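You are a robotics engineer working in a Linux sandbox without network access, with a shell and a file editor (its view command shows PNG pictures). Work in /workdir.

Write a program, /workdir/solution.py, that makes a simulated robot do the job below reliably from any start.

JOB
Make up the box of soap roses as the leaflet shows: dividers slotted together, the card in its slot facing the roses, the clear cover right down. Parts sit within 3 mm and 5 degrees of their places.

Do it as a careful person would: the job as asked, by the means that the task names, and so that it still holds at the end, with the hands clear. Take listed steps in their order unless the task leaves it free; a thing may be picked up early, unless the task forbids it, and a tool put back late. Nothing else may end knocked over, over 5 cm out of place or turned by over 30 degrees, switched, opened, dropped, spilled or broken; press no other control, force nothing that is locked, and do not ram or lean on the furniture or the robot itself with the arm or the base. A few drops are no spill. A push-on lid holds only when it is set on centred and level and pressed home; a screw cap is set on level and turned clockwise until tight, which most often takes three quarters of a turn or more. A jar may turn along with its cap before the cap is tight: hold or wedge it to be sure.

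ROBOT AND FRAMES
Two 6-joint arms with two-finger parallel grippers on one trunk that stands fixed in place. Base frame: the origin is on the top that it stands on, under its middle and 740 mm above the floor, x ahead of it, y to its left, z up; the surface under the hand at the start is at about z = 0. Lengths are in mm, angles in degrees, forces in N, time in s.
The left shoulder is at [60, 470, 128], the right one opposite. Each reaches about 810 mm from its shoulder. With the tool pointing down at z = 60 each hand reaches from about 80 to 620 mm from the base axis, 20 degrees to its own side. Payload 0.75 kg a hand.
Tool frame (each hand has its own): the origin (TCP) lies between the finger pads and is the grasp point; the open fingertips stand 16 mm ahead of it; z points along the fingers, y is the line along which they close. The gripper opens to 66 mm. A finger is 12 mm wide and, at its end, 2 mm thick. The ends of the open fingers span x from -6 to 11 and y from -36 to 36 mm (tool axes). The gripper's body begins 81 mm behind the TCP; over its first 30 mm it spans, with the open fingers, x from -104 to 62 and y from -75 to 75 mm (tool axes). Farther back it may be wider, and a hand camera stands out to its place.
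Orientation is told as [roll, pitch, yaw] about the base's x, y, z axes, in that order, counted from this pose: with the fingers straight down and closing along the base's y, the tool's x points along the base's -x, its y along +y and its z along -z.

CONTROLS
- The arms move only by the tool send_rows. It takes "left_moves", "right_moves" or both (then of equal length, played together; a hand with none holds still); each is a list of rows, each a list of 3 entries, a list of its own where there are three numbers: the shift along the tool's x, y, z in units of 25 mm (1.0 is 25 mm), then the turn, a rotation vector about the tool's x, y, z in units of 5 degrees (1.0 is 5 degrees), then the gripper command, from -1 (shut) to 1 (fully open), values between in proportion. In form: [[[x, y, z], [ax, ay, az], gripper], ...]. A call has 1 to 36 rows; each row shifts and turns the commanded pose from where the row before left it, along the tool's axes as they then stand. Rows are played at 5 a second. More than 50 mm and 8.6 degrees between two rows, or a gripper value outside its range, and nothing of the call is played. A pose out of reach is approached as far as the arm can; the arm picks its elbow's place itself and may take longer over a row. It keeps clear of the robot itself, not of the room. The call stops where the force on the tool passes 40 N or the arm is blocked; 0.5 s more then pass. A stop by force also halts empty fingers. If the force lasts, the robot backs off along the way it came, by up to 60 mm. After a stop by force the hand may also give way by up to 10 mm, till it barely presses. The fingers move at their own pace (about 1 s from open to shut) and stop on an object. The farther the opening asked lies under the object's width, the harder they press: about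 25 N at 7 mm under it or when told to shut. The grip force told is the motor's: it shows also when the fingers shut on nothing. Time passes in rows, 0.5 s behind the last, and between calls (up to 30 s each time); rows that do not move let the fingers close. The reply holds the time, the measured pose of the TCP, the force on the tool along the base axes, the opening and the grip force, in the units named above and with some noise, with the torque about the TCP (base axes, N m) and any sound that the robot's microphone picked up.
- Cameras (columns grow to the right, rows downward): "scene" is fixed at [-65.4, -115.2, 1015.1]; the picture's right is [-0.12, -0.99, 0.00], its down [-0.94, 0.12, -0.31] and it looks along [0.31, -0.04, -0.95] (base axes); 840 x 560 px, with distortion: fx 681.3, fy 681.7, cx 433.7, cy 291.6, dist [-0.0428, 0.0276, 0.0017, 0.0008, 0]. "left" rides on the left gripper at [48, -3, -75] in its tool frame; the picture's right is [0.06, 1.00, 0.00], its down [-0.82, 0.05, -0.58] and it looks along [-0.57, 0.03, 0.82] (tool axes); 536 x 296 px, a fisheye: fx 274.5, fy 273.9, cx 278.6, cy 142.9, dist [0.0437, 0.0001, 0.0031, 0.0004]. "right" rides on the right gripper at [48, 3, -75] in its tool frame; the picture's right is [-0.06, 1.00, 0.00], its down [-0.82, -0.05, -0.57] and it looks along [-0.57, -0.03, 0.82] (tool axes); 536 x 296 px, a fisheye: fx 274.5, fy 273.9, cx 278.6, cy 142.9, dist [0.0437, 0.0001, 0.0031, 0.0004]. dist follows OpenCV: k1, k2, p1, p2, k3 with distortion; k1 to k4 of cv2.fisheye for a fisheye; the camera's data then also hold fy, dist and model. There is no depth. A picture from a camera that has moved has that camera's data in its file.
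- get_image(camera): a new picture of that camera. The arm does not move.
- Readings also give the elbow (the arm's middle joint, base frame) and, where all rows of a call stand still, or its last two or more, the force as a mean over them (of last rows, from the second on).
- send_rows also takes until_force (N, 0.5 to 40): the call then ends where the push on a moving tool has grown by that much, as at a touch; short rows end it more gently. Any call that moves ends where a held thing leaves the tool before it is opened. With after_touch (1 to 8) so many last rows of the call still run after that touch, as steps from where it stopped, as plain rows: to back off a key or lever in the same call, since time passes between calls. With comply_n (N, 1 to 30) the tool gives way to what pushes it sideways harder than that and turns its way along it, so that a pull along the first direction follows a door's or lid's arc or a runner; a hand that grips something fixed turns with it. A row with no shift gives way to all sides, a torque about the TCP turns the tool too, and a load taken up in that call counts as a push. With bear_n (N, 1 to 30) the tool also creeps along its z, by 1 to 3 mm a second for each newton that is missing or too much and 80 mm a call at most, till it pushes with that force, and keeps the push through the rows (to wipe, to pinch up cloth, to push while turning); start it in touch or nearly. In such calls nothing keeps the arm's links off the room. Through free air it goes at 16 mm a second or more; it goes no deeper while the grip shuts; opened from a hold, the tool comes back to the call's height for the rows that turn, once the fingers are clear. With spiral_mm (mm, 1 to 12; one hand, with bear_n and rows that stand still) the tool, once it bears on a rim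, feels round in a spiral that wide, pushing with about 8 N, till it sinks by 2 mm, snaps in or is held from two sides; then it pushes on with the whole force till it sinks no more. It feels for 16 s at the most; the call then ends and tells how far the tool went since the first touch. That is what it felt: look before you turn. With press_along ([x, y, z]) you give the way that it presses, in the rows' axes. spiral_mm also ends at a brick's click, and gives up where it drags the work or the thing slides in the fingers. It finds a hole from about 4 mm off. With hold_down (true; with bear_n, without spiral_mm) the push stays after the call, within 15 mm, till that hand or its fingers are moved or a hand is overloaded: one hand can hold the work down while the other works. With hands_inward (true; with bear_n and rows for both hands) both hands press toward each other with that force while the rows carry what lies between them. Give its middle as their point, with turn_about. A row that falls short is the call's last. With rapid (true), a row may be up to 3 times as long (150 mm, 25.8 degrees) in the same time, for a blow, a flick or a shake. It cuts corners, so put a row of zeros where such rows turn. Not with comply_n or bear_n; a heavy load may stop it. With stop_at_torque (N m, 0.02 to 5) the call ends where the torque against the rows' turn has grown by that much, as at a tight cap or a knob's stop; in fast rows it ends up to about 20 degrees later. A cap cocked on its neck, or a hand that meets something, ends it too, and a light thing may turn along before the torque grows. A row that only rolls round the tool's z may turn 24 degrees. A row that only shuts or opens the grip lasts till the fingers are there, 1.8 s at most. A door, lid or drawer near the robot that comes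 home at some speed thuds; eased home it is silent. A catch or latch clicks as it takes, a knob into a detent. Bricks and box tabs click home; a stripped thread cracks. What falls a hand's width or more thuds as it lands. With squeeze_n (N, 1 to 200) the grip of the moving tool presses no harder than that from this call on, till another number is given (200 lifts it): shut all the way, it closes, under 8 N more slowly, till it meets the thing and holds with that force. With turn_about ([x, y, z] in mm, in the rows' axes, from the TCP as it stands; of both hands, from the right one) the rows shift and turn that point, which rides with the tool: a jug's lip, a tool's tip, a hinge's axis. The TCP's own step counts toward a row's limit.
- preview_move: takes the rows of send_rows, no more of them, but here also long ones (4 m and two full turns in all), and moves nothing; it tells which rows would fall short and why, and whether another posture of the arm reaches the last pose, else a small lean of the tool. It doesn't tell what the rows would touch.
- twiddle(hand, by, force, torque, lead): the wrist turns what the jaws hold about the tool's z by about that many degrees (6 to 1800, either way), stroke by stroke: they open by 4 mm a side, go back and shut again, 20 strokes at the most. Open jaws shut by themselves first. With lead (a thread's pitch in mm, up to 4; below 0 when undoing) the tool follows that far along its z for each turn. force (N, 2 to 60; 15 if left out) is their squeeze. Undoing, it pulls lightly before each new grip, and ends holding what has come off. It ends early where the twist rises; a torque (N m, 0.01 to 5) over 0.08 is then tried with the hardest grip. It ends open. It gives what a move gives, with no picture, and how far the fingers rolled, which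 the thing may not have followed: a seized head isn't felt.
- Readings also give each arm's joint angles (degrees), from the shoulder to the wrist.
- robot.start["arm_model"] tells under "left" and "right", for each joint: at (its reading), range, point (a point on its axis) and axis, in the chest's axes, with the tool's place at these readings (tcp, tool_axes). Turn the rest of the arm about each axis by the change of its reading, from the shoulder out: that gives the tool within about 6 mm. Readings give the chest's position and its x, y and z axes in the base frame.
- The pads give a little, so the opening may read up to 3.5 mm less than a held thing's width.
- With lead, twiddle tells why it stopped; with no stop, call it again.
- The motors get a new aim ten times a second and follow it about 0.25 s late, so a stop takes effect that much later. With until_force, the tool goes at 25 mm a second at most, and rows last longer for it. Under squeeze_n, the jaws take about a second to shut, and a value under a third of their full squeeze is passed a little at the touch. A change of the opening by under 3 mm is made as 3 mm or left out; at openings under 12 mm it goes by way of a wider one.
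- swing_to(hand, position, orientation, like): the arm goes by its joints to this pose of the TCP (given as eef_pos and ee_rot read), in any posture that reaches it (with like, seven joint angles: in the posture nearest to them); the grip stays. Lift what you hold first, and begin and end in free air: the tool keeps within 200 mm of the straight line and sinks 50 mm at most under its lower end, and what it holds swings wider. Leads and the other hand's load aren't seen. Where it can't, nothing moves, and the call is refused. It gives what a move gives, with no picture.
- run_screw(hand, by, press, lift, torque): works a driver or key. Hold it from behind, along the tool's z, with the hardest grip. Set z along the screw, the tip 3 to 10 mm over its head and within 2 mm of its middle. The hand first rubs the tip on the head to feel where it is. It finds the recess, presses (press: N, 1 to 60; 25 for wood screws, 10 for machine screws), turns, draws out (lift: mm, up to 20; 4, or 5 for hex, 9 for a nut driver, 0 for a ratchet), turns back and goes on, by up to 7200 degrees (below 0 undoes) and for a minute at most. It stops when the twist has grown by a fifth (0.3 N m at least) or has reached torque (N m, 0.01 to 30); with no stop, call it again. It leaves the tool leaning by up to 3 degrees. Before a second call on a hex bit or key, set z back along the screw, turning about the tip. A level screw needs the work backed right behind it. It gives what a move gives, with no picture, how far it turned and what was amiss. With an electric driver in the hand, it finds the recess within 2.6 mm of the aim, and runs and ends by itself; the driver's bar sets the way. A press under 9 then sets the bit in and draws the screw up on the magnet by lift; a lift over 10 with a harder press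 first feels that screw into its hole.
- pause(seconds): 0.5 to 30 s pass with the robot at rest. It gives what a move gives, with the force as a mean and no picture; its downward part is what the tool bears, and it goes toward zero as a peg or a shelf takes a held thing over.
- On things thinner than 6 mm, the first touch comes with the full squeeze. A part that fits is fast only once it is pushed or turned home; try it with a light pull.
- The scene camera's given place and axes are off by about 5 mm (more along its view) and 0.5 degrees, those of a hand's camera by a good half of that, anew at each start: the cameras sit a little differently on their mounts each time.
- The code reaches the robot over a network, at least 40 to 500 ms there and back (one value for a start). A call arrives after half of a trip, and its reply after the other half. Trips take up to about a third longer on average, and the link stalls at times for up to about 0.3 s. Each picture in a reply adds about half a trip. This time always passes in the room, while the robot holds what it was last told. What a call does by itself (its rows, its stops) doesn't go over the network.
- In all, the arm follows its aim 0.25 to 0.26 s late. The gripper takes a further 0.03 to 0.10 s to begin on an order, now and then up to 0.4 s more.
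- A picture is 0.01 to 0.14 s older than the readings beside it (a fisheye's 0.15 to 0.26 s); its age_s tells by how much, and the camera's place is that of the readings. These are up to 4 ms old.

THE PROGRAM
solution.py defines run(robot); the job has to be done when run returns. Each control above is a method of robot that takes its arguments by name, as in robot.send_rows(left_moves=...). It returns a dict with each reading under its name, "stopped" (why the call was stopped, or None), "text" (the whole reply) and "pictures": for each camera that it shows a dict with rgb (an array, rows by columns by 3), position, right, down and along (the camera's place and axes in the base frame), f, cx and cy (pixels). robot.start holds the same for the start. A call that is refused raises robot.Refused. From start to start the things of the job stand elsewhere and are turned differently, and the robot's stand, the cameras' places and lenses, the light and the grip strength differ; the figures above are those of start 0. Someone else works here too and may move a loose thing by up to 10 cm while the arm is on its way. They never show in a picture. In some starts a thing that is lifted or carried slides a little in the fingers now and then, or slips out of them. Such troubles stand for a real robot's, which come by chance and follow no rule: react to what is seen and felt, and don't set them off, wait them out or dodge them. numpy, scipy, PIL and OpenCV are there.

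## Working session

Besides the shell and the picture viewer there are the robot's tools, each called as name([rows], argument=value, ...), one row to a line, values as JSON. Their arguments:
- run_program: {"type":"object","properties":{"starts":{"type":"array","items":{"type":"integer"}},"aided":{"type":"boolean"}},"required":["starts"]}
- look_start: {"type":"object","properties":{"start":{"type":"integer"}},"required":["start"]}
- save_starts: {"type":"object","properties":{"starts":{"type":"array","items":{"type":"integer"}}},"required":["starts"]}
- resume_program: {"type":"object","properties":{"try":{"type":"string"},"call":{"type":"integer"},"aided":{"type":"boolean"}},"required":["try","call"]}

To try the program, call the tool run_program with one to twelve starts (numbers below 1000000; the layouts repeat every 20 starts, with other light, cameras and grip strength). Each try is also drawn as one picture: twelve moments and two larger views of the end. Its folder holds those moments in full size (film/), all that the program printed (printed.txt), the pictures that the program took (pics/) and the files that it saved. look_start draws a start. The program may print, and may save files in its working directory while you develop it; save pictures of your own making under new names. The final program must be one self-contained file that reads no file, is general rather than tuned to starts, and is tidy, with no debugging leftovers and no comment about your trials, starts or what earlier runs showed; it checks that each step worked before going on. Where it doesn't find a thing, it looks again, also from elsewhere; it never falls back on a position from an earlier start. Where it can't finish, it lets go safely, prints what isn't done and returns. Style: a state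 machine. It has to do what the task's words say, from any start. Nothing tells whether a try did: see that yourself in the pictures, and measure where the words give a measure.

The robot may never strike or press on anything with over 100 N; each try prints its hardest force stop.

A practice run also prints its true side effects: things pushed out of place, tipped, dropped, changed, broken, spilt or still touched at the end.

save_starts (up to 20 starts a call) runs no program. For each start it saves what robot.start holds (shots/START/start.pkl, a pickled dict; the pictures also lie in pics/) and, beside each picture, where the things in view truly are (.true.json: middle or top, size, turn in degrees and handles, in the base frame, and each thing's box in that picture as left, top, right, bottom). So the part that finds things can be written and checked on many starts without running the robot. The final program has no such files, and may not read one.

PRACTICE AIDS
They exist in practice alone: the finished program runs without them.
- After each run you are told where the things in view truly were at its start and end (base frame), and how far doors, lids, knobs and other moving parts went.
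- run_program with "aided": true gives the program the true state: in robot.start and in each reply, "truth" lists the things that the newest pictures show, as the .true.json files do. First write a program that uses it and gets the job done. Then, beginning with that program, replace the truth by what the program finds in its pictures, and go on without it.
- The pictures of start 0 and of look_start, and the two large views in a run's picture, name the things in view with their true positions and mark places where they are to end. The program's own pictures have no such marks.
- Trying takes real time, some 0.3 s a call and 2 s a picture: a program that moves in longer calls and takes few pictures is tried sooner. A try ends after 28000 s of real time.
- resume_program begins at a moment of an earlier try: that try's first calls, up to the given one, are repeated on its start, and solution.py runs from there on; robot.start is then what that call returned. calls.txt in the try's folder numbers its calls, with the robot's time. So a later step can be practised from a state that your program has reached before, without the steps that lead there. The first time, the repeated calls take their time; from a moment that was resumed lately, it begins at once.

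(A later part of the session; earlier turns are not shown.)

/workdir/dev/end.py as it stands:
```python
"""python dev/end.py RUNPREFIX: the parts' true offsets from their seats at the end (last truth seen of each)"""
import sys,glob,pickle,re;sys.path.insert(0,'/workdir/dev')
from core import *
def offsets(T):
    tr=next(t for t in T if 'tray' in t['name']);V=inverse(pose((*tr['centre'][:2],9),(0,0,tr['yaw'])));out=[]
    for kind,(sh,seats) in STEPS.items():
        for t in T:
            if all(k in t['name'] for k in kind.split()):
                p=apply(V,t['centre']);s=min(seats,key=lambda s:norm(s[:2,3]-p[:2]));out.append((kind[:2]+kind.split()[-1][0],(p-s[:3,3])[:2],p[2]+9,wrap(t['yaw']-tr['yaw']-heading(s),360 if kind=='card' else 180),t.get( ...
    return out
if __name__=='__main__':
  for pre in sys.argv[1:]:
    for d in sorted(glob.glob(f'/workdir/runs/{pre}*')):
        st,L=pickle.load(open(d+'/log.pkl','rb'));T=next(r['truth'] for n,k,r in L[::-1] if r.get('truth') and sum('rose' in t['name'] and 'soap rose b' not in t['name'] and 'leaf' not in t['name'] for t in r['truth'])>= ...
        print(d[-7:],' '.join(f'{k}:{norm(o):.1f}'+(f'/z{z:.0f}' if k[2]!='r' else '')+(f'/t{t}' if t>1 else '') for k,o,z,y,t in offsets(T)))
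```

run_program(starts=[64,66,75,78,80,81,82,83,85,87,88,90], aided=true)

```text
start 64: the program ran to its end; ended at 892 s after 491 calls; force stops 0; side effects: none; picture: runs/022_start64/film.png
truly, at the start (base frame, mm): gift tray middle [315.0, -148.0, 27.0], turned -88.0 degrees; long divider middle [462.0, -142.0, 23.0], turned -88.0 degrees; short divider middle [411.0, 6.0, 23.0], turned 2.0 degrees; short divider middle [409.0, 56.0, 23.0], turned 2.0 degrees; pink soap rose middle [256.0, 0.0, 30.0], turned -88.0 degrees; purple soap rose middle [254.0, 70.0, 29.0], turned -38.0 degrees; pink soap rose middle [251.0, 140.0, 30.0], turned 12.0 degrees; purple soap rose middle [321.0, 143.0, 29.0], turned 62.0 degrees; pink soap rose middle [456.0, 148.0, 30.0], turned 112.0 degrees; purple soap rose middle [389.0, 145.0, 29.0], turned 162.0 degrees; message card middle [468.0, -357.0, 38.0], turned -88.0 degrees; clear cover middle [313.0, -443.0, 51.0], turned -21.0 degrees; soap rose board middle [357.0, -146.0, 9.0], turned -88.0 degrees; soap rose leaflet middle [621.0, -178.0, 133.0], turned -91.0 degrees; kraft stock box middle [688.0, 204.0, 23.0], turned -88.0 degrees; kraft stock box middle [688.0, 296.0, 23.0], turned -94.0 degrees
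truly, at the end (base frame, mm): gift tray middle [315.0, -145.0, 27.0], turned -87.0 degrees; long divider middle [313.0, -145.0, 33.0], turned 93.0 degrees; short divider middle [311.0, -114.0, 33.0], turned 3.0 degrees; short divider middle [314.0, -177.0, 33.0], turned 3.0 degrees; pink soap rose middle [348.0, -207.0, 40.0], turned -133.0 degrees; purple soap rose middle [345.0, -143.0, 39.0], turned -125.0 degrees; pink soap rose middle [341.0, -80.0, 40.0], turned 61.0 degrees; purple soap rose middle [276.0, -84.0, 39.0], turned 19.0 degrees; pink soap rose middle [280.0, -146.0, 40.0], turned -111.0 degrees; purple soap rose middle [284.0, -210.0, 39.0], turned 122.0 degrees; message card middle [381.0, -143.0, 48.0], turned -87.0 degrees; clear cover middle [316.0, -146.0, 62.0], turned -87.0 degrees; soap rose board middle [356.0, -147.0, 9.0], turned -88.0 degrees
The box is made up.

start 66: the program ran to its end; ended at 1078 s after 465 calls; force stops 0; side effects: none; picture: runs/022_start66/film.png
truly, at the start (base frame, mm): gift tray middle [301.0, -167.0, 27.0], turned -91.0 degrees; long divider middle [448.0, -169.0, 23.0], turned -91.0 degrees; short divider middle [405.0, -19.0, 23.0], turned -1.0 degrees; short divider middle [406.0, 31.0, 23.0], turned -1.0 degrees; pink soap rose middle [250.0, -16.0, 30.0], turned -91.0 degrees; purple soap rose middle [251.0, 54.0, 29.0], turned -41.0 degrees; pink soap rose middle [252.0, 124.0, 30.0], turned 9.0 degrees; purple soap rose middle [322.0, 123.0, 29.0], turned 59.0 degrees; pink soap rose middle [457.0, 121.0, 30.0], turned 109.0 degrees; purple soap rose middle [390.0, 122.0, 29.0], turned 159.0 degrees; message card middle [444.0, -384.0, 38.0], turned -91.0 degrees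; clear cover middle [261.0, -397.0, 52.0], turned 99.0 degrees; soap rose board middle [343.0, -168.0, 9.0], turned -91.0 degrees; soap rose leaflet middle [622.0, -92.0, 133.0], turned -91.0 degrees; kraft stock box middle [688.0, 204.0, 23.0], turned -88.0 degrees
truly, at the end (base frame, mm): gift tray middle [303.0, -169.0, 27.0], turned -90.0 degrees; long divider middle [301.0, -169.0, 33.0], turned 90.0 degrees; short divider middle [301.0, -137.0, 33.0], turned 0.0 degrees; short divider middle [300.0, -200.0, 33.0], turned 0.0 degrees; pink soap rose middle [332.0, -232.0, 40.0], turned -139.0 degrees; purple soap rose middle [269.0, -231.0, 39.0], turned -11.0 degrees; pink soap rose middle [333.0, -107.0, 40.0], turned 57.0 degrees; purple soap rose middle [332.0, -170.0, 39.0], turned 44.0 degrees; pink soap rose middle [270.0, -168.0, 40.0], turned 61.0 degrees; purple soap rose middle [271.0, -104.0, 39.0], turned -66.0 degrees; message card middle [369.0, -169.0, 48.0], turned -90.0 degrees; clear cover middle [304.0, -169.0, 62.0], turned -90.0 degrees; soap rose board middle [343.0, -168.0, 9.0], turned -91.0 degrees
The box is made up.

start 75: the program ran to its end; ended at 1089 s after 581 calls; force stops 0; side effects: none; picture: runs/022_start75/film.png
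truly, at the start (base frame, mm): gift tray middle [224.0, -132.0, 27.0], turned -149.0 degrees; long divider middle [411.0, -110.0, 23.0], turned -89.0 degrees; short divider middle [364.0, 39.0, 23.0], turned 1.0 degrees; short divider middle [363.0, 89.0, 23.0], turned 1.0 degrees; pink soap rose middle [209.0, 37.0, 30.0], turned -89.0 degrees; purple soap rose middle [208.0, 107.0, 29.0], turned -39.0 degrees; pink soap rose middle [207.0, 177.0, 30.0], turned 11.0 degrees; purple soap rose middle [277.0, 178.0, 29.0], turned 61.0 degrees; pink soap rose middle [412.0, 180.0, 30.0], turned 111.0 degrees; purple soap rose middle [345.0, 179.0, 29.0], turned 161.0 degrees; message card middle [412.0, -325.0, 38.0], turned -89.0 degrees; clear cover middle [284.0, -347.0, 52.0], turned 1.0 degrees; soap rose board middle [306.0, -112.0, 9.0], turned -89.0 degrees; soap rose leaflet middle [567.0, -148.0, 133.0], turned -91.0 degrees; kraft stock box middle [638.0, 254.0, 23.0], turned -88.0 degrees; kraft stock box middle [638.0, 346.0, 23.0], turned -94.0 degrees
truly, at the end (base frame, mm): gift tray middle [224.0, -135.0, 27.0], turned -148.0 degrees; long divider middle [222.0, -133.0, 33.0], turned -147.0 degrees; short divider middle [196.0, -150.0, 33.0], turned -58.0 degrees; short divider middle [249.0, -116.0, 33.0], turned -58.0 degrees; pink soap rose middle [294.0, -125.0, 40.0], turned -101.0 degrees; purple soap rose middle [239.0, -160.0, 39.0], turned 159.0 degrees; pink soap rose middle [203.0, -105.0, 40.0], turned 91.0 degrees; purple soap rose middle [256.0, -72.0, 39.0], turned -42.0 degrees; pink soap rose middle [187.0, -194.0, 39.0], turned 93.0 degrees; purple soap rose middle [154.0, -140.0, 39.0], turned -28.0 degrees; message card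 middle [259.0, -190.0, 48.0], turned -148.0 degrees; clear cover middle [224.0, -135.0, 62.0], turned 33.0 degrees; soap rose board middle [306.0, -111.0, 9.0], turned -89.0 degrees
The box is made up.

start 78: the program ran to its end; ended at 1041 s after 545 calls; force stops 0; side effects: none; picture: runs/022_start78/film.png
truly, at the start (base frame, mm): gift tray middle [327.0, -168.0, 27.0], turned -93.0 degrees; long divider middle [456.0, -137.0, 23.0], turned -90.0 degrees; short divider middle [412.0, 14.0, 23.0], turned 0.0 degrees; short divider middle [413.0, 64.0, 23.0], turned 0.0 degrees; pink soap rose middle [257.0, 15.0, 30.0], turned -90.0 degrees; purple soap rose middle [258.0, 85.0, 29.0], turned -40.0 degrees; pink soap rose middle [259.0, 155.0, 30.0], turned 10.0 degrees; purple soap rose middle [329.0, 154.0, 29.0], turned 60.0 degrees; pink soap rose middle [464.0, 153.0, 30.0], turned 110.0 degrees; purple soap rose middle [397.0, 154.0, 29.0], turned 160.0 degrees; message card middle [453.0, -352.0, 38.0], turned -90.0 degrees; clear cover middle [324.0, -371.0, 52.0], turned 0.0 degrees; soap rose board middle [351.0, -136.0, 9.0], turned -90.0 degrees; soap rose leaflet middle [613.0, -113.0, 133.0], turned -90.0 degrees; kraft stock box middle [688.0, 254.0, 23.0], turned -88.0 degrees
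truly, at the end (base frame, mm): gift tray middle [332.0, -168.0, 27.0], turned -94.0 degrees; long divider middle [329.0, -167.0, 33.0], turned 86.0 degrees; short divider middle [327.0, -199.0, 33.0], turned -4.0 degrees; short divider middle [331.0, -136.0, 33.0], turned -3.0 degrees; pink soap rose middle [365.0, -105.0, 40.0], turned -48.0 degrees; purple soap rose middle [361.0, -169.0, 39.0], turned -122.0 degrees; pink soap rose middle [356.0, -233.0, 40.0], turned -39.0 degrees; purple soap rose middle [300.0, -102.0, 39.0], turned -170.0 degrees; pink soap rose middle [297.0, -166.0, 40.0], turned 60.0 degrees; purple soap rose middle [293.0, -228.0, 39.0], turned 112.0 degrees; message card middle [397.0, -171.0, 48.0], turned -94.0 degrees; clear cover middle [332.0, -168.0, 62.0], turned -94.0 degrees; soap rose board middle [351.0, -136.0, 9.0], turned -90.0 degrees
The box is made up.

start 80: the program ran to its end; ended at 1045 s after 499 calls; force stops 0; side effects: none; picture: runs/022_start80/film.png
truly, at the start (base frame, mm): gift tray middle [296.0, -169.0, 27.0], turned -91.0 degrees; long divider middle [443.0, -170.0, 23.0], turned -91.0 degrees; short divider middle [400.0, -20.0, 23.0], turned -1.0 degrees; short divider middle [401.0, 30.0, 23.0], turned -1.0 degrees; pink soap rose middle [245.0, -18.0, 30.0], turned -91.0 degrees; purple soap rose middle [246.0, 52.0, 29.0], turned -41.0 degrees; pink soap rose middle [247.0, 122.0, 30.0], turned 9.0 degrees; purple soap rose middle [317.0, 121.0, 29.0], turned 59.0 degrees; pink soap rose middle [452.0, 120.0, 30.0], turned 109.0 degrees; purple soap rose middle [385.0, 120.0, 29.0], turned 159.0 degrees; message card middle [440.0, -385.0, 38.0], turned -91.0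 degrees; clear cover middle [305.0, -504.0, 52.0], turned -13.0 degrees; soap rose board middle [338.0, -169.0, 9.0], turned -91.0 degrees; soap rose leaflet middle [598.0, -95.0, 133.0], turned -91.0 degrees; kraft stock box middle [688.0, 204.0, 23.0], turned -88.0 degrees; kraft stock box middle [688.0, 296.0, 23.0], turned -94.0 degrees
truly, at the end (base frame, mm): gift tray middle [296.0, -168.0, 27.0], turned -91.0 degrees; long divider middle [293.0, -168.0, 33.0], turned -91.0 degrees; short divider middle [294.0, -136.0, 33.0], turned 0.0 degrees; short divider middle [293.0, -199.0, 33.0], turned -1.0 degrees; pink soap rose middle [261.0, -168.0, 40.0], turned 42.0 degrees; purple soap rose middle [261.0, -231.0, 39.0], turned -13.0 degrees; pink soap rose middle [326.0, -106.0, 40.0], turned 145.0 degrees; purple soap rose middle [325.0, -168.0, 39.0], turned 43.0 degrees; pink soap rose middle [324.0, -231.0, 40.0], turned -115.0 degrees; purple soap rose middle [262.0, -104.0, 39.0], turned 113.0 degrees; message card middle [362.0, -169.0, 48.0], turned -90.0 degrees; clear cover middle [296.0, -168.0, 62.0], turned 89.0 degrees; soap rose board middle [338.0, -169.0, 9.0], turned -91.0 degrees
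The box is made up.

start 81: the program ran to its end; ended at 1066 s after 524 calls; force stops 0; side effects: none; picture: runs/022_start81/film.png
truly, at the start (base frame, mm): gift tray middle [267.0, -125.0, 27.0], turned 40.0 degrees; long divider middle [450.0, -85.0, 23.0], turned -92.0 degrees; short divider middle [410.0, 66.0, 23.0], turned -2.0 degrees; short divider middle [412.0, 116.0, 23.0], turned -2.0 degrees; pink soap rose middle [255.0, 72.0, 30.0], turned -92.0 degrees; purple soap rose middle [258.0, 142.0, 29.0], turned -42.0 degrees; pink soap rose middle [260.0, 212.0, 30.0], turned 8.0 degrees; purple soap rose middle [330.0, 209.0, 29.0], turned 58.0 degrees; pink soap rose middle [465.0, 204.0, 30.0], turned 108.0 degrees; purple soap rose middle [398.0, 207.0, 29.0], turned 158.0 degrees; message card middle [441.0, -300.0, 38.0], turned -92.0 degrees; clear cover middle [298.0, -368.0, 52.0], turned 180.0 degrees; soap rose board middle [345.0, -82.0, 9.0], turned -92.0 degrees; soap rose leaflet middle [613.0, -53.0, 133.0], turned -89.0 degrees
truly, at the end (base frame, mm): gift tray middle [270.0, -122.0, 27.0], turned 41.0 degrees; long divider middle [272.0, -124.0, 33.0], turned 41.0 degrees; short divider middle [295.0, -104.0, 33.0], turned -49.0 degrees; short divider middle [248.0, -145.0, 33.0], turned -49.0 degrees; pink soap rose middle [203.0, -143.0, 39.0], turned -141.0 degrees; purple soap rose middle [251.0, -101.0, 39.0], turned -29.0 degrees; pink soap rose middle [298.0, -59.0, 39.0], turned 7.0 degrees; purple soap rose middle [340.0, -108.0, 39.0], turned 53.0 degrees; pink soap rose middle [294.0, -149.0, 40.0], turned 103.0 degrees; purple soap rose middle [246.0, -189.0, 39.0], turned -25.0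 degrees; message card middle [227.0, -73.0, 48.0], turned 41.0 degrees; clear cover middle [271.0, -122.0, 62.0], turned -139.0 degrees; soap rose board middle [345.0, -82.0, 9.0], turned -92.0 degrees
The box is made up.

start 82: the program ran to its end; ended at 1012 s after 447 calls; force stops 0; side effects: none; picture: runs/022_start82/film.png
truly, at the start (base frame, mm): gift tray middle [257.0, -134.0, 27.0], turned -104.0 degrees; long divider middle [410.0, -117.0, 23.0], turned -89.0 degrees; short divider middle [363.0, 33.0, 23.0], turned 1.0 degrees; short divider middle [362.0, 83.0, 23.0], turned 1.0 degrees; pink soap rose middle [208.0, 31.0, 30.0], turned -89.0 degrees; purple soap rose middle [207.0, 101.0, 29.0], turned -39.0 degrees; pink soap rose middle [206.0, 171.0, 30.0], turned 11.0 degrees; purple soap rose middle [276.0, 172.0, 29.0], turned 61.0 degrees; pink soap rose middle [411.0, 173.0, 30.0], turned 111.0 degrees; purple soap rose middle [344.0, 172.0, 29.0], turned 161.0 degrees; message card middle [411.0, -332.0, 38.0], turned -89.0 degrees; clear cover middle [299.0, -431.0, 52.0], turned -54.0 degrees; soap rose board middle [305.0, -118.0, 9.0], turned -89.0 degrees; soap rose leaflet middle [570.0, -116.0, 133.0], turned -88.0 degrees; kraft stock box middle [638.0, 254.0, 23.0], turned -88.0 degrees; kraft stock box middle [638.0, 346.0, 23.0], turned -94.0 degrees
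truly, at the end (base frame, mm): gift tray middle [258.0, -135.0, 27.0], turned -104.0 degrees; long divider middle [255.0, -134.0, 33.0], turned -104.0 degrees; short divider middle [247.0, -164.0, 33.0], turned -14.0 degrees; short divider middle [263.0, -104.0, 33.0], turned -14.0 degrees; pink soap rose middle [269.0, -202.0, 40.0], turned -147.0 degrees; purple soap rose middle [207.0, -187.0, 39.0], turned -80.0 degrees; pink soap rose middle [300.0, -81.0, 40.0], turned -47.0 degrees; purple soap rose middle [286.0, -141.0, 39.0], turned 3.0 degrees; pink soap rose middle [224.0, -125.0, 40.0], turned 139.0 degrees; purple soap rose middle [239.0, -66.0, 39.0], turned 106.0 degrees; message card middle [321.0, -151.0, 48.0], turned -104.0 degrees; clear cover middle [259.0, -134.0, 62.0], turned -104.0 degrees; soap rose board middle [304.0, -118.0, 9.0], turned -89.0 degrees
The box is made up.

start 83: the program ran to its end; ended at 1248 s after 605 calls; force stops 0; side effects: none; picture: runs/022_start83/film.png
truly, at the start (base frame, mm): gift tray middle [278.0, -33.0, 27.0], turned -98.0 degrees; long divider middle [424.0, -53.0, 23.0], turned -98.0 degrees; short divider middle [400.0, 101.0, 23.0], turned -8.0 degrees; short divider middle [407.0, 151.0, 23.0], turned -8.0 degrees; pink soap rose middle [247.0, 123.0, 30.0], turned -98.0 degrees; purple soap rose middle [256.0, 192.0, 29.0], turned -48.0 degrees; pink soap rose middle [266.0, 262.0, 30.0], turned 2.0 degrees; purple soap rose middle [336.0, 252.0, 29.0], turned 52.0 degrees; pink soap rose middle [469.0, 233.0, 30.0], turned 102.0 degrees; purple soap rose middle [403.0, 242.0, 29.0], turned 152.0 degrees; message card middle [393.0, -266.0, 38.0], turned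 -98.0 degrees; clear cover middle [240.0, -287.0, 52.0], turned 78.0 degrees; kraft stock box middle [688.0, 304.0, 23.0], turned -88.0 degrees; kraft stock box middle [688.0, 396.0, 23.0], turned -94.0 degrees; kraft stock box middle [688.0, 488.0, 23.0], turned -87.0 degrees; soap rose board middle [320.0, -39.0, 9.0], turned -98.0 degrees
truly, at the end (base frame, mm): gift tray middle [282.0, -36.0, 27.0], turned -98.0 degrees; long divider middle [279.0, -35.0, 33.0], turned -98.0 degrees; short divider middle [284.0, -4.0, 33.0], turned 172.0 degrees; short divider middle [275.0, -67.0, 33.0], turned 172.0 degrees; pink soap rose middle [320.0, 21.0, 40.0], turned -59.0 degrees; purple soap rose middle [312.0, -40.0, 39.0], turned 97.0 degrees; pink soap rose middle [302.0, -103.0, 40.0], turned 146.0 degrees; purple soap rose middle [240.0, -93.0, 39.0], turned -7.0 degrees; pink soap rose middle [247.0, -30.0, 40.0], turned -128.0 degrees; purple soap rose middle [255.0, 31.0, 39.0], turned -171.0 degrees; message card middle [346.0, -45.0, 48.0], turned -98.0 degrees; clear cover middle [281.0, -35.0, 62.0], turned 82.0 degrees
The box is made up.

start 85: the program ran to its end; ended at 923 s after 461 calls; force stops 0; side effects: none; picture: runs/022_start85/film.png
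truly, at the start (base frame, mm): gift tray middle [305.0, -170.0, 27.0], turned -90.0 degrees; long divider middle [452.0, -170.0, 23.0], turned -90.0 degrees; short divider middle [407.0, -20.0, 23.0], turned 0.0 degrees; short divider middle [407.0, 30.0, 23.0], turned 0.0 degrees; pink soap rose middle [252.0, -19.0, 30.0], turned -90.0 degrees; purple soap rose middle [253.0, 51.0, 29.0], turned -40.0 degrees; pink soap rose middle [253.0, 121.0, 30.0], turned 10.0 degrees; purple soap rose middle [323.0, 120.0, 29.0], turned 60.0 degrees; pink soap rose middle [458.0, 120.0, 30.0], turned 110.0 degrees; purple soap rose middle [391.0, 120.0, 29.0], turned 160.0 degrees; message card middle [449.0, -385.0, 38.0], turned -90.0 degrees; clear cover middle [314.0, -459.0, 52.0], turned -178.0 degrees; soap rose board middle [347.0, -170.0, 9.0], turned -90.0 degrees; soap rose leaflet middle [600.0, -178.0, 133.0], turned -90.0 degrees; kraft stock box middle [688.0, 204.0, 23.0], turned -88.0 degrees
truly, at the end (base frame, mm): gift tray middle [306.0, -170.0, 27.0], turned -90.0 degrees; long divider middle [304.0, -170.0, 33.0], turned 90.0 degrees; short divider middle [304.0, -202.0, 33.0], turned 0.0 degrees; short divider middle [303.0, -139.0, 33.0], turned 0.0 degrees; pink soap rose middle [271.0, -169.0, 40.0], turned 44.0 degrees; purple soap rose middle [272.0, -107.0, 39.0], turned 173.0 degrees; pink soap rose middle [335.0, -108.0, 40.0], turned 54.0 degrees; purple soap rose middle [336.0, -170.0, 39.0], turned 45.0 degrees; pink soap rose middle [336.0, -233.0, 40.0], turned -114.0 degrees; purple soap rose middle [271.0, -233.0, 39.0], turned 120.0 degrees; message card middle [371.0, -172.0, 48.0], turned -90.0 degrees; clear cover middle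 [307.0, -171.0, 62.0], turned 90.0 degrees; soap rose board middle [346.0, -170.0, 9.0], turned -90.0 degrees
The box is made up.

start 87: the program ran to its end; ended at 832 s after 439 calls; force stops 0; side effects: none; picture: runs/022_start87/film.png
truly, at the start (base frame, mm): gift tray middle [310.0, -162.0, 27.0], turned -89.0 degrees; long divider middle [457.0, -159.0, 23.0], turned -89.0 degrees; short divider middle [408.0, -10.0, 23.0], turned 1.0 degrees; short divider middle [407.0, 40.0, 23.0], turned 1.0 degrees; pink soap rose middle [253.0, -13.0, 30.0], turned -89.0 degrees; purple soap rose middle [252.0, 57.0, 29.0], turned -39.0 degrees; pink soap rose middle [250.0, 127.0, 30.0], turned 11.0 degrees; purple soap rose middle [320.0, 128.0, 29.0], turned 61.0 degrees; pink soap rose middle [455.0, 131.0, 30.0], turned 111.0 degrees; purple soap rose middle [388.0, 130.0, 29.0], turned 161.0 degrees; message card middle [460.0, -374.0, 38.0], turned -89.0 degrees; clear cover middle [332.0, -397.0, 52.0], turned 1.0 degrees; soap rose board middle [352.0, -161.0, 9.0], turned -89.0 degrees; soap rose leaflet middle [622.0, -161.0, 133.0], turned -90.0 degrees; kraft stock box middle [688.0, 204.0, 23.0], turned -88.0 degrees; kraft stock box middle [688.0, 296.0, 23.0], turned -94.0 degrees
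truly, at the end (base frame, mm): gift tray middle [311.0, -161.0, 27.0], turned -88.0 degrees; long divider middle [308.0, -162.0, 33.0], turned 92.0 degrees; short divider middle [307.0, -130.0, 33.0], turned 2.0 degrees; short divider middle [308.0, -193.0, 33.0], turned 2.0 degrees; pink soap rose middle [275.0, -163.0, 40.0], turned -41.0 degrees; purple soap rose middle [277.0, -226.0, 39.0], turned -7.0 degrees; pink soap rose middle [337.0, -98.0, 40.0], turned 59.0 degrees; purple soap rose middle [340.0, -161.0, 39.0], turned -42.0 degrees; pink soap rose middle [341.0, -223.0, 40.0], turned -114.0 degrees; purple soap rose middle [274.0, -99.0, 39.0], turned 118.0 degrees; message card middle [376.0, -160.0, 48.0], turned -88.0 degrees; clear cover middle [312.0, -162.0, 62.0], turned -88.0 degrees; soap rose board middle [351.0, -162.0, 9.0], turned -89.0 degrees
The box is made up.

start 88: the program ran to its end; ended at 934 s after 463 calls; force stops 0; side effects: none; picture: runs/022_start88/film.png
truly, at the start (base frame, mm): gift tray middle [222.0, -41.0, 27.0], turned -171.0 degrees; long divider middle [396.0, -44.0, 23.0], turned -91.0 degrees; short divider middle [353.0, 107.0, 23.0], turned -1.0 degrees; short divider middle [354.0, 157.0, 23.0], turned -1.0 degrees; pink soap rose middle [198.0, 109.0, 30.0], turned -91.0 degrees; purple soap rose middle [199.0, 179.0, 29.0], turned -41.0 degrees; pink soap rose middle [201.0, 249.0, 30.0], turned 9.0 degrees; purple soap rose middle [271.0, 248.0, 29.0], turned 59.0 degrees; pink soap rose middle [406.0, 246.0, 30.0], turned 109.0 degrees; purple soap rose middle [339.0, 247.0, 29.0], turned 159.0 degrees; message card middle [392.0, -258.0, 38.0], turned -91.0 degrees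; clear cover middle [208.0, -290.0, 52.0], turned -5.0 degrees; kraft stock box middle [638.0, 396.0, 23.0], turned -94.0 degrees; kraft stock box middle [638.0, 488.0, 23.0], turned -87.0 degrees; kraft stock box middle [638.0, 304.0, 23.0], turned -88.0 degrees; soap rose leaflet middle [560.0, -80.0, 133.0], turned -92.0 degrees
truly, at the end (base frame, mm): gift tray middle [225.0, -42.0, 27.0], turned -171.0 degrees; long divider middle [225.0, -39.0, 33.0], turned -171.0 degrees; short divider middle [255.0, -35.0, 33.0], turned -81.0 degrees; short divider middle [193.0, -44.0, 33.0], turned -81.0 degrees; pink soap rose middle [292.0, -60.0, 40.0], turned -21.0 degrees; purple soap rose middle [231.0, -72.0, 39.0], turned 28.0 degrees; pink soap rose middle [221.0, -7.0, 40.0], turned 138.0 degrees; purple soap rose middle [157.0, -19.0, 39.0], turned 113.0 degrees; pink soap rose middle [169.0, -81.0, 39.0], turned 164.0 degrees; purple soap rose middle [283.0, 1.0, 39.0], turned -145.0 degrees; message card middle [236.0, -106.0, 48.0], turned -171.0 degrees; clear cover middle [225.0, -43.0, 62.0], turned 9.0 degrees
The box is made up.

start 90: the program ran to its end; ended at 1338 s after 606 calls; force stops 0; side effects: none; picture: runs/022_start90/film.png
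truly, at the start (base frame, mm): gift tray middle [272.0, -123.0, 27.0], turned -19.0 degrees; long divider middle [447.0, -75.0, 23.0], turned -90.0 degrees; short divider middle [402.0, 75.0, 23.0], turned 0.0 degrees; short divider middle [402.0, 125.0, 23.0], turned 0.0 degrees; pink soap rose middle [247.0, 75.0, 30.0], turned -90.0 degrees; purple soap rose middle [247.0, 145.0, 29.0], turned -40.0 degrees; pink soap rose middle [247.0, 215.0, 30.0], turned 10.0 degrees; purple soap rose middle [317.0, 215.0, 29.0], turned 60.0 degrees; pink soap rose middle [452.0, 215.0, 30.0], turned 110.0 degrees; purple soap rose middle [385.0, 215.0, 29.0], turned 160.0 degrees; message card middle [446.0, -290.0, 38.0], turned -90.0 degrees; clear cover middle [298.0, -361.0, 52.0], turned -177.0 degrees; soap rose board middle [342.0, -75.0, 9.0], turned -90.0 degrees; soap rose leaflet middle [611.0, -36.0, 133.0], turned -89.0 degrees; kraft stock box middle [688.0, 304.0, 23.0], turned -88.0 degrees; kraft stock box middle [688.0, 396.0, 23.0], turned -94.0 degrees
truly, at the end (base frame, mm): gift tray middle [269.0, -126.0, 27.0], turned -19.0 degrees; long divider middle [269.0, -128.0, 33.0], turned -19.0 degrees; short divider middle [239.0, -119.0, 33.0], turned -109.0 degrees; short divider middle [298.0, -139.0, 33.0], turned -109.0 degrees; pink soap rose middle [259.0, -160.0, 40.0], turned 162.0 degrees; purple soap rose middle [280.0, -97.0, 39.0], turned -90.0 degrees; pink soap rose middle [220.0, -78.0, 39.0], turned 39.0 degrees; purple soap rose middle [200.0, -139.0, 39.0], turned 178.0 degrees; pink soap rose middle [339.0, -118.0, 40.0], turned -46.0 degrees; purple soap rose middle [318.0, -178.0, 39.0], turned 98.0 degrees; message card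 middle [290.0, -65.0, 48.0], turned -19.0 degrees; clear cover middle [268.0, -126.0, 62.0], turned 161.0 degrees; soap rose board middle [342.0, -75.0, 9.0], turned -90.0 degrees
The box is made up.
```

```bash
cd /workdir && export OMP_NUM_THREADS=1 OPENBLAS_NUM_THREADS=1 && python dev/end.py 022; grep -H '!!' runs/022_*/debug.txt | cut -c1-220
```

```text
start64 lod:1.0/z33 shd:0.7/z33 shd:0.5/z33 cac:2.5/z48/t4 pir:1.0 pir:0.7 pir:0.8 pur:1.1 pur:0.8 pur:0.7 coc:1.4/z62
start66 lod:1.0/z33 shd:1.1/z33 shd:0.5/z33 cac:2.0/z48/t4 pir:0.0 pir:1.4 pir:2.2 pur:1.4 pur:1.0 pur:3.6 coc:1.0/z62
start75 lod:0.7/z33 shd:0.9/z33 shd:0.3/z33 cac:1.3/z48 pir:1.7 pir:2.5 pir:1.5 pur:0.5 pur:2.9 pur:2.4 coc:0.0/z62
start78 lod:0.8/z33 shd:0.3/z33 shd:0.4/z33 cac:1.9/z48/t3 pir:2.2 pir:0.6 pir:0.4 pur:1.0 pur:1.6 pur:0.5 coc:0.0/z62
start80 lod:0.1/z33 shd:0.6/z33 shd:0.7/z33 cac:2.0/z48/t3 pir:0.6 pir:0.5 pir:0.5 pur:1.3 pur:0.5 pur:0.4 coc:0.0/z62
start81 lod:0.3/z33 shd:0.8/z33 shd:0.2/z33 cac:1.2/z48/t4 pir:1.6 pir:0.6 pir:1.2 pur:0.9 pur:1.0 pur:0.9 coc:1.0/z62
start82 lod:0.3/z33 shd:1.0/z33 shd:0.4/z33 cac:1.0/z48 pir:2.2 pir:1.4 pir:1.5 pur:1.9 pur:1.0 pur:0.7 coc:1.4/z62
start83 lod:0.6/z33 shd:0.7/z33 shd:0.4/z33 cac:0.6/z48 pir:1.4 pir:0.6 pir:1.2 pur:1.3 pur:1.5 pur:1.1 coc:1.4/z62
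start85 lod:1.0/z33 shd:1.1/z33 shd:0.5/z33 cac:2.2/z48 pir:1.0 pir:1.0 pir:1.0 pur:1.0 pur:1.0 pur:0.0 coc:1.4/z62
start87 lod:0.9/z33 shd:0.4/z33 shd:1.2/z33 cac:1.6/z48 pir:1.3 pir:1.2 pir:1.2 pur:1.5 pur:1.0 pur:0.3 coc:1.4/z62
start88 lod:0.5/z33 shd:1.1/z33 shd:0.4/z33 cac:1.3/z48 pir:0.8 pir:1.5 pir:1.8 pur:2.0 pur:1.7 pur:1.9 coc:1.0/z62
start90 lod:1.3/z33 shd:0.9/z33 shd:0.2/z33 cac:0.5/z48 pir:1.7 pir:1.1 pir:1.5 pur:2.2 pur:2.0 pur:1.8 coc:1.0/z62
runs/022_start64/debug.txt:[460] !! the cover has caught on an edge
runs/022_start78/debug.txt:[455] !! the purple rose 2 is not where it should be
runs/022_start83/debug.txt:[190] !! the card has caught on an edge
```

```bash
cd /workdir && wc -l src/*.py && cat dev/end.py && cat dev/build.py && ls runs | tail -20
```

```text
  200 src/a_geometry.py
  256 src/b_models.py
  131 src/c_vision.py
  295 src/d_world.py
  115 src/e_search.py
  115 src/f_arm.py
  133 src/g_bench.py
  226 src/h_lookout.py
  134 src/i_plan.py
  395 src/j_job.py
 2000 total
"""python dev/end.py RUNPREFIX: the parts' true offsets from their seats at the end (last truth seen of each)"""
import sys,glob,pickle,re;sys.path.insert(0,'/workdir/dev')
from core import *
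def offsets(T):
    tr=next(t for t in T if 'tray' in t['name']);V=inverse(pose((*tr['centre'][:2],9),(0,0,tr['yaw'])));out=[]
    for kind,(sh,seats) in STEPS.items():
        for t in T:
            if all(k in t['name'] for k in kind.split()):
                p=apply(V,t['centre']);s=min(seats,key=lambda s:norm(s[:2,3]-p[:2]));out.append((kind[:2]+kind.split()[-1][0],(p-s[:3,3])[:2],p[2]+9,wrap(t['yaw']-tr['yaw']-heading(s),360 if kind=='card' else 180),t.get('tilt',0)))
    return out
if __name__=='__main__':
  for pre in sys.argv[1:]:
    for d in sorted(glob.glob(f'/workdir/runs/{pre}*')):
        st,L=pickle.load(open(d+'/log.pkl','rb'));T=next(r['truth'] for n,k,r in L[::-1] if r.get('truth') and sum('rose' in t['name'] and 'soap rose b' not in t['name'] and 'leaf' not in t['name'] for t in r['truth'])>=6)
        print(d[-7:],' '.join(f'{k}:{norm(o):.1f}'+(f'/z{z:.0f}' if k[2]!='r' else '')+(f'/t{t}' if t>1 else '') for k,o,z,y,t in offsets(T)))
import glob,sys,re
src=''.join(open(f).read() for f in sorted(glob.glob('/workdir/src/*.py')))
open('/workdir/dev/core.py','w').write(src)
if sys.argv[1:]==['final']:
    out=''.join(l for l in src.splitlines(True) if not l.rstrip().endswith('#D'))
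    out=re.sub(r'\n{4,}','\n\n\n',out);open('/workdir/solution.py','w').write(out)
elif len(sys.argv)>1:
    extra=''.join('\n\n'+open('/workdir/dev/'+f).read() for f in sys.argv[1:])
    open('/workdir/solution.py','w').write(src+extra)
021_start66
021_start69
021_start71
021_start74
021_start75
021_start76
021_start78
021_start79
022_start64
022_start66
022_start75
022_start78
022_start80
022_start81
022_start82
022_start83
022_start85
022_start87
022_start88
022_start90
```

```bash
cd /workdir && cat src/j_job.py
```

```text
# ---------------------------------------------------------------- the job

TOLERANCE = 3.0
MOST_TROUBLES = 7       # with one part
MOST_CORRECTIONS = 3
NUDGE = STANDING * 1.0  # how far the tray may be pushed as a part goes in


def slack(name):
    """How a part may shift and turn in the fingers."""
    if is_rose(name):
        return np.r_[0.6, 0.6, 3, 0, 0, 0]
    if name == "card":
        return np.r_[2, 0.2, 2, 0.2, 3, 0.4]
    return np.r_[2, 0.5, 2, 0.8, 3, 0.8] if name == "cover" else np.r_[2, 0.5, 2, 1.5, 3, 0.6]


def play(name):
    """How a part may shift and turn as it is let go."""
    if is_rose(name):
        return np.r_[2, 2, 0.1, 0, 0, 0]
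    if name == "card":
        return np.r_[1.5, 1, 0.1, 2, 0.1, 0.7]
    return np.r_[1, 1, 2, 1, 1, 0.7] if name == "cover" else np.r_[1, 1, 2, 2, 1.5, 0.7]


class Job(Planner):
    """The state machine: each state is a method that returns the next state."""

    def __init__(self, robot):
        super().__init__(robot)
        self.refused = robot.Refused
        self.seats = {}         # the parts that are in, with their seats
        self.task = None
        self.watchers = []      # the arms whose cameras look at the seat
        self.tray_lost = True
        self.last_seen = []     # where the missing parts last were
        self.troubles, self.corrections = collections.Counter(), collections.Counter()
        self.flaws = set()      # the parts that could not be brought near enough to their seats
        self.reviews_left = 0   # tries at measuring the roses since the last one went in
        self.trouble = None

    def run(self):
        state = self.get_ready
        while state:
            say("==", state.__name__)  #D
            try:
                state = state()
            except (Trouble, self.refused) as trouble:
                self.trouble = trouble
                say("!!", trouble)  #D
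                state = self.recover

    @property
    def handling(self):
        return HANDLING[KIND[self.task.name]]

    @property
    def waiting(self):
        return [name for name in KIND if name not in self.seats]

    # ------------------------------------------------------------ states

    def get_ready(self):
        """Measures the cameras of the hands for which that has not been done."""
        for hand, arm in self.arms.items():
            if self.world.sigma(hand)[12:15].max() > 1:
                self.measure_mount(arm)
        return self.search

    def search(self):
        """Finds the tray and whatever part is missing."""
        self.unknown = TALLEST
        if self.tray_lost:
            self.find_tray()
            self.tray_lost = False
        if any(self.held(hand) for hand in HANDS):
            self.unknown = BOARD_TOP + 10
            return self.carry if self.task.direct else self.relay
        if self.missing():
            self.survey(self.last_seen)
        if not self.clips:
            self.inspect("right", "long divider")
            T = self.standing("long divider")
            self.board = T @ turn(z=180 * (T[0, 1] < 0))
            self.clips = [(self.world.pose(name), SHAPES[name]) for name in KIND
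                          if not is_rose(name) and name != "cover"]
        self.last_seen, self.unknown = [], BOARD_TOP + 10
        return self.choose

    def choose(self):
        """Settles on the next part, its seat, the hand and the grip."""
        if not self.waiting:
            return self.finish
        if self.waiting == ["cover"] and self.reviews_left:
            return self.review
        kind = KIND[self.waiting[0]]
        names = [name for name in self.waiting if KIND[name] == kind]
        seats = [seat for seat in STEPS[kind][1] if not any(seat is taken for taken in self.seats.values())]
        for name in names:
            if self.world.holders[name] == "tray":
                place = self.world.grip(name)[:2, 3]
                names, seats = [name], [min(seats, key=lambda seat: norm(seat[:2, 3] - place))]
                break
        self.unrest = min(3, max(self.troubles[name] for name in names))
        self.task = self.plan(names, seats)
        return self.pick

    def pick(self):
        """Grips the part and lifts it."""
        world, task, handling, name = self.world, self.task, self.handling, self.task.name
        arm = self.take_turn(task.hand)
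        self.inspect(task.hand, name)
        opening = self.approach(name)
        _, spin = self.stance(arm, self.gauge(arm, [name]), self.standing(name), handling, task.grip, opening)
        if spin is None:
            raise Trouble(f"the {name} cannot be gripped as planned")

        def target(height):
            return raised(self.standing(name) @ spin @ task.grip, height)

        arm.jaws = opening
        self.travel(arm, target(HOVER))
        if self.confirm([arm.picture()], name, STANDING * 0.5) is False:
            raise Lost(name)
        report("before grip", world, name)  #D
        arm.move(target(20), speed=GENTLE)
        arm.settle(target(20), within=1.0)
        self.lower(arm, target, (9, 0), free=True)
        arm.settle(target(0), within=1.5, tries=3)
        say("at grip", arm.miss(target(0)))  #D
        arm.set_jaws(0, squeeze_n=handling.squeeze)
        say("shut", arm.opening, arm.miss(target(0)))  #D
        if not handling.holds(arm.opening):
            self.withdraw(arm, opening)
            raise Lost(name)
        off = twist(task.grip @ inverse(arm.tool) @ self.standing(name) @ spin)
        world.put(name, inverse(task.grip) @ pose6(off * (1, 0, 1, 0, 1, 0)), slack(name) * 0.4, task.hand)
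        world.fixtures.discard(name)
        self.lift(arm, 25)
        self.confirm([arm.picture()], name)
        report("lifted", world, name)  #D
        return self.carry if task.direct else self.relay

    def relay(self):
        """Sets a rose down where the other hand can take it."""
        task = self.task
        arm = self.take_turn(task.hand)
        T = self.relay_place(task)
        say("relay at", T[:3, 3])  #D
        self.set_down(arm, T)
        return self.choose

    def carry(self):
        """Brings the part over its seat, and has the other camera watch."""
        task, handling, name = self.task, self.handling, self.task.name
        arm = self.take_turn(task.hand)
        _, spin = self.stance(arm, self.gauge(arm, load=False), self.world.pose("tray") @ task.seat, handling,
                              task.grip, handling.release)
        if spin is None:
            raise OutOfReach(f"the {name} cannot be brought to its seat")
        task.end = task.seat @ spin
        self.travel(arm, self.over_seat(80 if name == "cover" else handling.entry + 22))
        self.watchers = [arm] if is_rose(name) else [*self.watch(arm), arm]
        self.sight(slack(name))
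        return self.line_up

    def line_up(self):
        """Lines the part up just over the mouth of its seat."""
        name, arm = self.task.name, self.arms[self.task.hand]
        foot, entry = self.world.grip(name)[:3, 3], self.handling.entry
        arm.move(self.over_seat(entry + 9), speed=GENTLE)
        arm.settle(self.over_seat(entry + 9), foot, 1.0, 3)
        self.sight(slack(name) * 0.3)
        self.lower(arm, self.over_seat, [entry + 3], free=True)
        arm.settle(self.over_seat(entry + 3), foot)
        return self.set_in if is_rose(name) else self.slide_in

    def set_in(self):
        """Stands a rose in the middle of its cell."""
        name, arm = self.task.name, self.arms[self.task.hand]
        foot = self.world.grip(name)[:3, 3]
        self.lower(arm, self.over_seat, (22, 13, 5), free=True)
        arm.settle(self.over_seat(4), foot, 0.6, 4)
        for height in (0, -2.5):
            self.lower(arm, self.over_seat, [height])
            if arm.miss(self.over_seat(0), foot)[2] < 2:
                break
        place = apply(inverse(self.world.pose("tray")), self.world.pose(name)[:3, 3])
        report("release", self.world, name)  #D
        self.world.put(name, pose((*place[:2], FLOOR)), play(name) * 0.3, "tray")
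        self.withdraw(arm, self.handling.release)
        return self.check

    def slide_in(self):
        """Lowers a part along its guides, and lets go when it is seen to be down; the card drops home."""
        name, arm = self.task.name, self.arms[self.task.hand]
        foot, heights = self.world.grip(name)[:3, 3], np.linspace(self.handling.entry - 2, -1, 6)
        self.lower(arm, self.over_seat, heights[:3])
        self.sight(slack(name) * 0.5, NUDGE, self.watchers[:1])
        if self.misfit(name, raised(self.task.end, heights[2])) > 7.5:
            raise Trouble(f"the {name} has caught on an edge")
        self.lower(arm, self.over_seat, heights[3:5])
        for depth in (0,) if name == "card" else (1, 3.5, 6):
            self.lower(arm, self.over_seat, [-depth])
            if arm.miss(self.over_seat(0), foot)[2] < 0.7:
                break
        self.sight(slack(name) * 0.5, NUDGE)
        if self.misfit(name, self.task.end) > 5:
            raise Trouble(f"the {name} does not go right down")
        T = self.task.end if name == "card" else inverse(self.world.pose("tray")) @ self.world.pose(name)
        self.world.put(name, T, play(name), "tray")
        self.withdraw(arm, self.handling.release)
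        return self.check

    def check(self):
        """Measures how the part sits now that it is free; the card has to be seen face on for that."""
        task, name = self.task, self.task.name
        self.arms[task.hand].set_jaws(FULL_OPENING)
        try:
            self.sight(play(name) * (0.5 if is_rose(name) else 1), NUDGE)
            sure = name != "card"
        except Lost:
            sure = False
        if not sure:
            self.inspect(task.hand, name)
        if self.sits(name, task.end, 2.6 if is_rose(name) else 3.2):
            self.seats[name] = task.seat
            if "divider" in name:
                self.world.fixtures.add(name)
        self.reviews_left = 2 * is_rose(name)
        return self.choose

    def review(self):
        """Measures all the roses once more before the cover goes on."""
        self.reviews_left -= 1
        centre = self.spot("tray")
        pictures = [look(nearer_hand(centre), centre, 240, 0) for look in (self.view, self.second_view)]
        self.track(pictures, "tray", NUDGE)
        for name in filter(is_rose, KIND):
            if self.confirm(pictures, name, play(name) * 0.4) is False:
                raise Lost(name)
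            report("review", self.world, name)  #D
            if not self.sits(name, self.seats[name], 2.0 + 0.25 * self.corrections[name]):
                del self.seats[name]
        self.reviews_left = 0
        return self.choose

    def recover(self):
        """Backs off after a trouble, and notes what has to be looked for."""
        name = self.task.name if self.task else None
        self.troubles[name] += 1
        self.unrest = min(3, self.troubles[name])
        lost = [self.trouble.name] if isinstance(self.trouble, Lost) else []
        arm = self.arms[self.task.hand] if self.task else None
        if arm and self.held(arm.hand):
            lost = [other for other in lost if other != name] if self.handling.holds(arm.opening) else [name]
        for other in lost:
            if other == "tray":
                self.tray_lost = True
            else:
                self.last_seen.append(self.spot(other) * (1, 1, 0))
                self.world.forget(other)
                self.seats.pop(other, None)
        if arm and arm.tool[2, 3] < 150:
            with contextlib.suppress(Trouble, self.refused):
                self.lift(arm, 30)
        return self.get_ready if self.troubles[name] < MOST_TROUBLES else self.finish

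    def finish(self):
        """Puts down what is still in a hand, takes the hands away, and tells what is not done."""
        for hand, arm in self.arms.items():
            with contextlib.suppress(Trouble, self.refused):
                if self.held(hand):
                    self.put_aside(self.take_turn(hand))
        for hand in HANDS:
            with contextlib.suppress(Trouble, self.refused):
                self.park(hand)
        for name in self.flaws:
            print(f"Not done: the {name} does not sit exactly in its place.")
        if self.waiting:
            print(f"Not done: {', '.join(self.waiting)} ({self.trouble}).")
        elif not self.flaws:
            print("The box is made up.")

    # ------------------------------------------------------------ measuring

    def inspect(self, hand, name):
        """Measures a part from close by, and again from other sides while that leaves a doubt."""
        seated, tried, thing, there = self.world.holders[name] == "tray", [], name, None
        while there is None and len(tried) < 3:
            picture = self.close_up(hand, name, self.world.pose(name), tried)
            tried.append(heading(self.arms[hand].tool @ DOWN))
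            thing, there = "tray", not seated or self.confirm([picture], "tray", NUDGE)
            if there:
                thing, there = name, self.confirm([picture], name, play(name) if seated else STANDING * 2)
        if not there:
            raise Lost(thing)

    def track(self, pictures, name, shift):
        if not self.confirm(pictures, name, shift):
            raise Lost(name)

    def sight(self, shift, tray_shift=NUDGE * 0.3, arms=None):
        """Measures the tray and the task's part afresh."""
        pictures = [arm.picture() for arm in arms or self.watchers]
        self.track(pictures, "tray", tray_shift)
        self.track(pictures, self.task.name, shift)
        report("sight", self.world, self.task.name)  #D

    def watch(self, arm):
        """Brings the other hand's camera to where it sees the part go in, if there is such a place."""
        watcher, T = self.arms[OTHER[arm.hand]], self.world.pose("tray") @ self.task.seat
        point = apply(T, middle(self.task.name) + (0, 0, 15))
        way = point - watcher.chain.shoulder
        yaws = np.degrees(np.arctan2(way[1], way[0])) + np.arange(-70, 71, 10)
        across = np.abs(wrap(yaws - heading(T), 180))
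        for least, most in [(30, 66)] * (self.task.name == "cover") + [(30, 90), (15, 90)]:
            with contextlib.suppress(OutOfReach):
                self.aim_camera(watcher, point, 300, 60, yaws[(across > least) & (across <= most)], 15)
                return [watcher]
        return []

    def misfit(self, name, seat):
        """How far a part's ends are from a seat in the tray; the ways in which it is not guided count most."""
        T = inverse(self.world.pose("tray")) @ self.world.pose(name)
        if is_rose(name):
            return norm((T - seat)[:2, 3])
        ends = lattice((-SHAPES[name].length / 2, SHAPES[name].length / 2), [0], [29 * (name == "card")])
        held = self.world.holders[name] in HANDS    # a card that is held may have gone down beside its pocket
        weights = {"cover": (0.4, 0.4, 1), "card": (1.8, 1.5 if held else 0.9, 1)}.get(name, 1)
        return norm((apply(T, ends) - apply(seat, ends)) * weights).max()

    def sits(self, name, seat, limit):
        """Whether a part is to stay as it is: it is within the limit of its seat, or cannot be taken up again."""
        misfit = self.misfit(name, seat)
        say("misfit", name, misfit)  #D
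        self.flaws.discard(name)
        if misfit > limit and self.corrections[name] < MOST_CORRECTIONS:
            with contextlib.suppress(OutOfReach):
                self.plan([name], [seat])
                self.corrections[name] += 1
                return False
        if misfit > max(limit, TOLERANCE):
            self.flaws.add(name)
        return True

    # ------------------------------------------------------------ moving a part

    def over_seat(self, height):
        """The tool's pose that holds the task's part so high above its seat."""
        return self.world.pose("tray") @ raised(self.task.end, height) @ inverse(self.world.grip(self.task.name))

    @staticmethod
    def lower(arm, target, heights, free=False):
        for height in heights:
            stopped = arm.move(target(height), speed=SLOW, free=free)
            say("down", height, arm.miss(target(height))[:3].round(1))  #D
            if stopped or arm.miss(target(height))[2] > 10:
                raise Trouble(f"the {arm.hand} hand is held up on its way down")

    def lift(self, arm, height, speed=SLOW):
        T = self.above(arm, arm.tool, arm.tool[2, 3] + height, np.inf)
        if T is None or arm.move(T, speed=speed, free=speed > SLOW):
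            raise Trouble(f"the {arm.hand} hand did not come up freely")

    def withdraw(self, arm, opening):
        arm.set_jaws(opening)
        self.lift(arm, 12)
        self.lift(arm, 35, GENTLE)

    def set_down(self, arm, T):
        name = self.held(arm.hand)
        down = T @ inverse(self.world.grip(name))
        self.travel(arm, raised(down, 25))
        self.lower(arm, lambda height: raised(down, height), (12, 4, -2))
        self.world.put(name, T, doubt(name))
        self.withdraw(arm, HANDLING[KIND[name]].approach)

    def put_aside(self, arm):
        """Sets what the hand holds on the roomiest part of the board that it reaches."""
        name = self.held(arm.hand)
        grid, room = self.free_places(name)
        gap = self.gauge(arm, load=False)
        for point in grid[np.argsort(-room)[:400:8]]:
            _, spin = self.stance(arm, gap, pose(point), self.handling, self.task.grip, self.handling.approach)
            if spin is not None:
                return self.set_down(arm, pose(point) @ spin)
        raise OutOfReach(f"there is no place to put the {name} down")


def run(robot):
    Job(robot).run()
```

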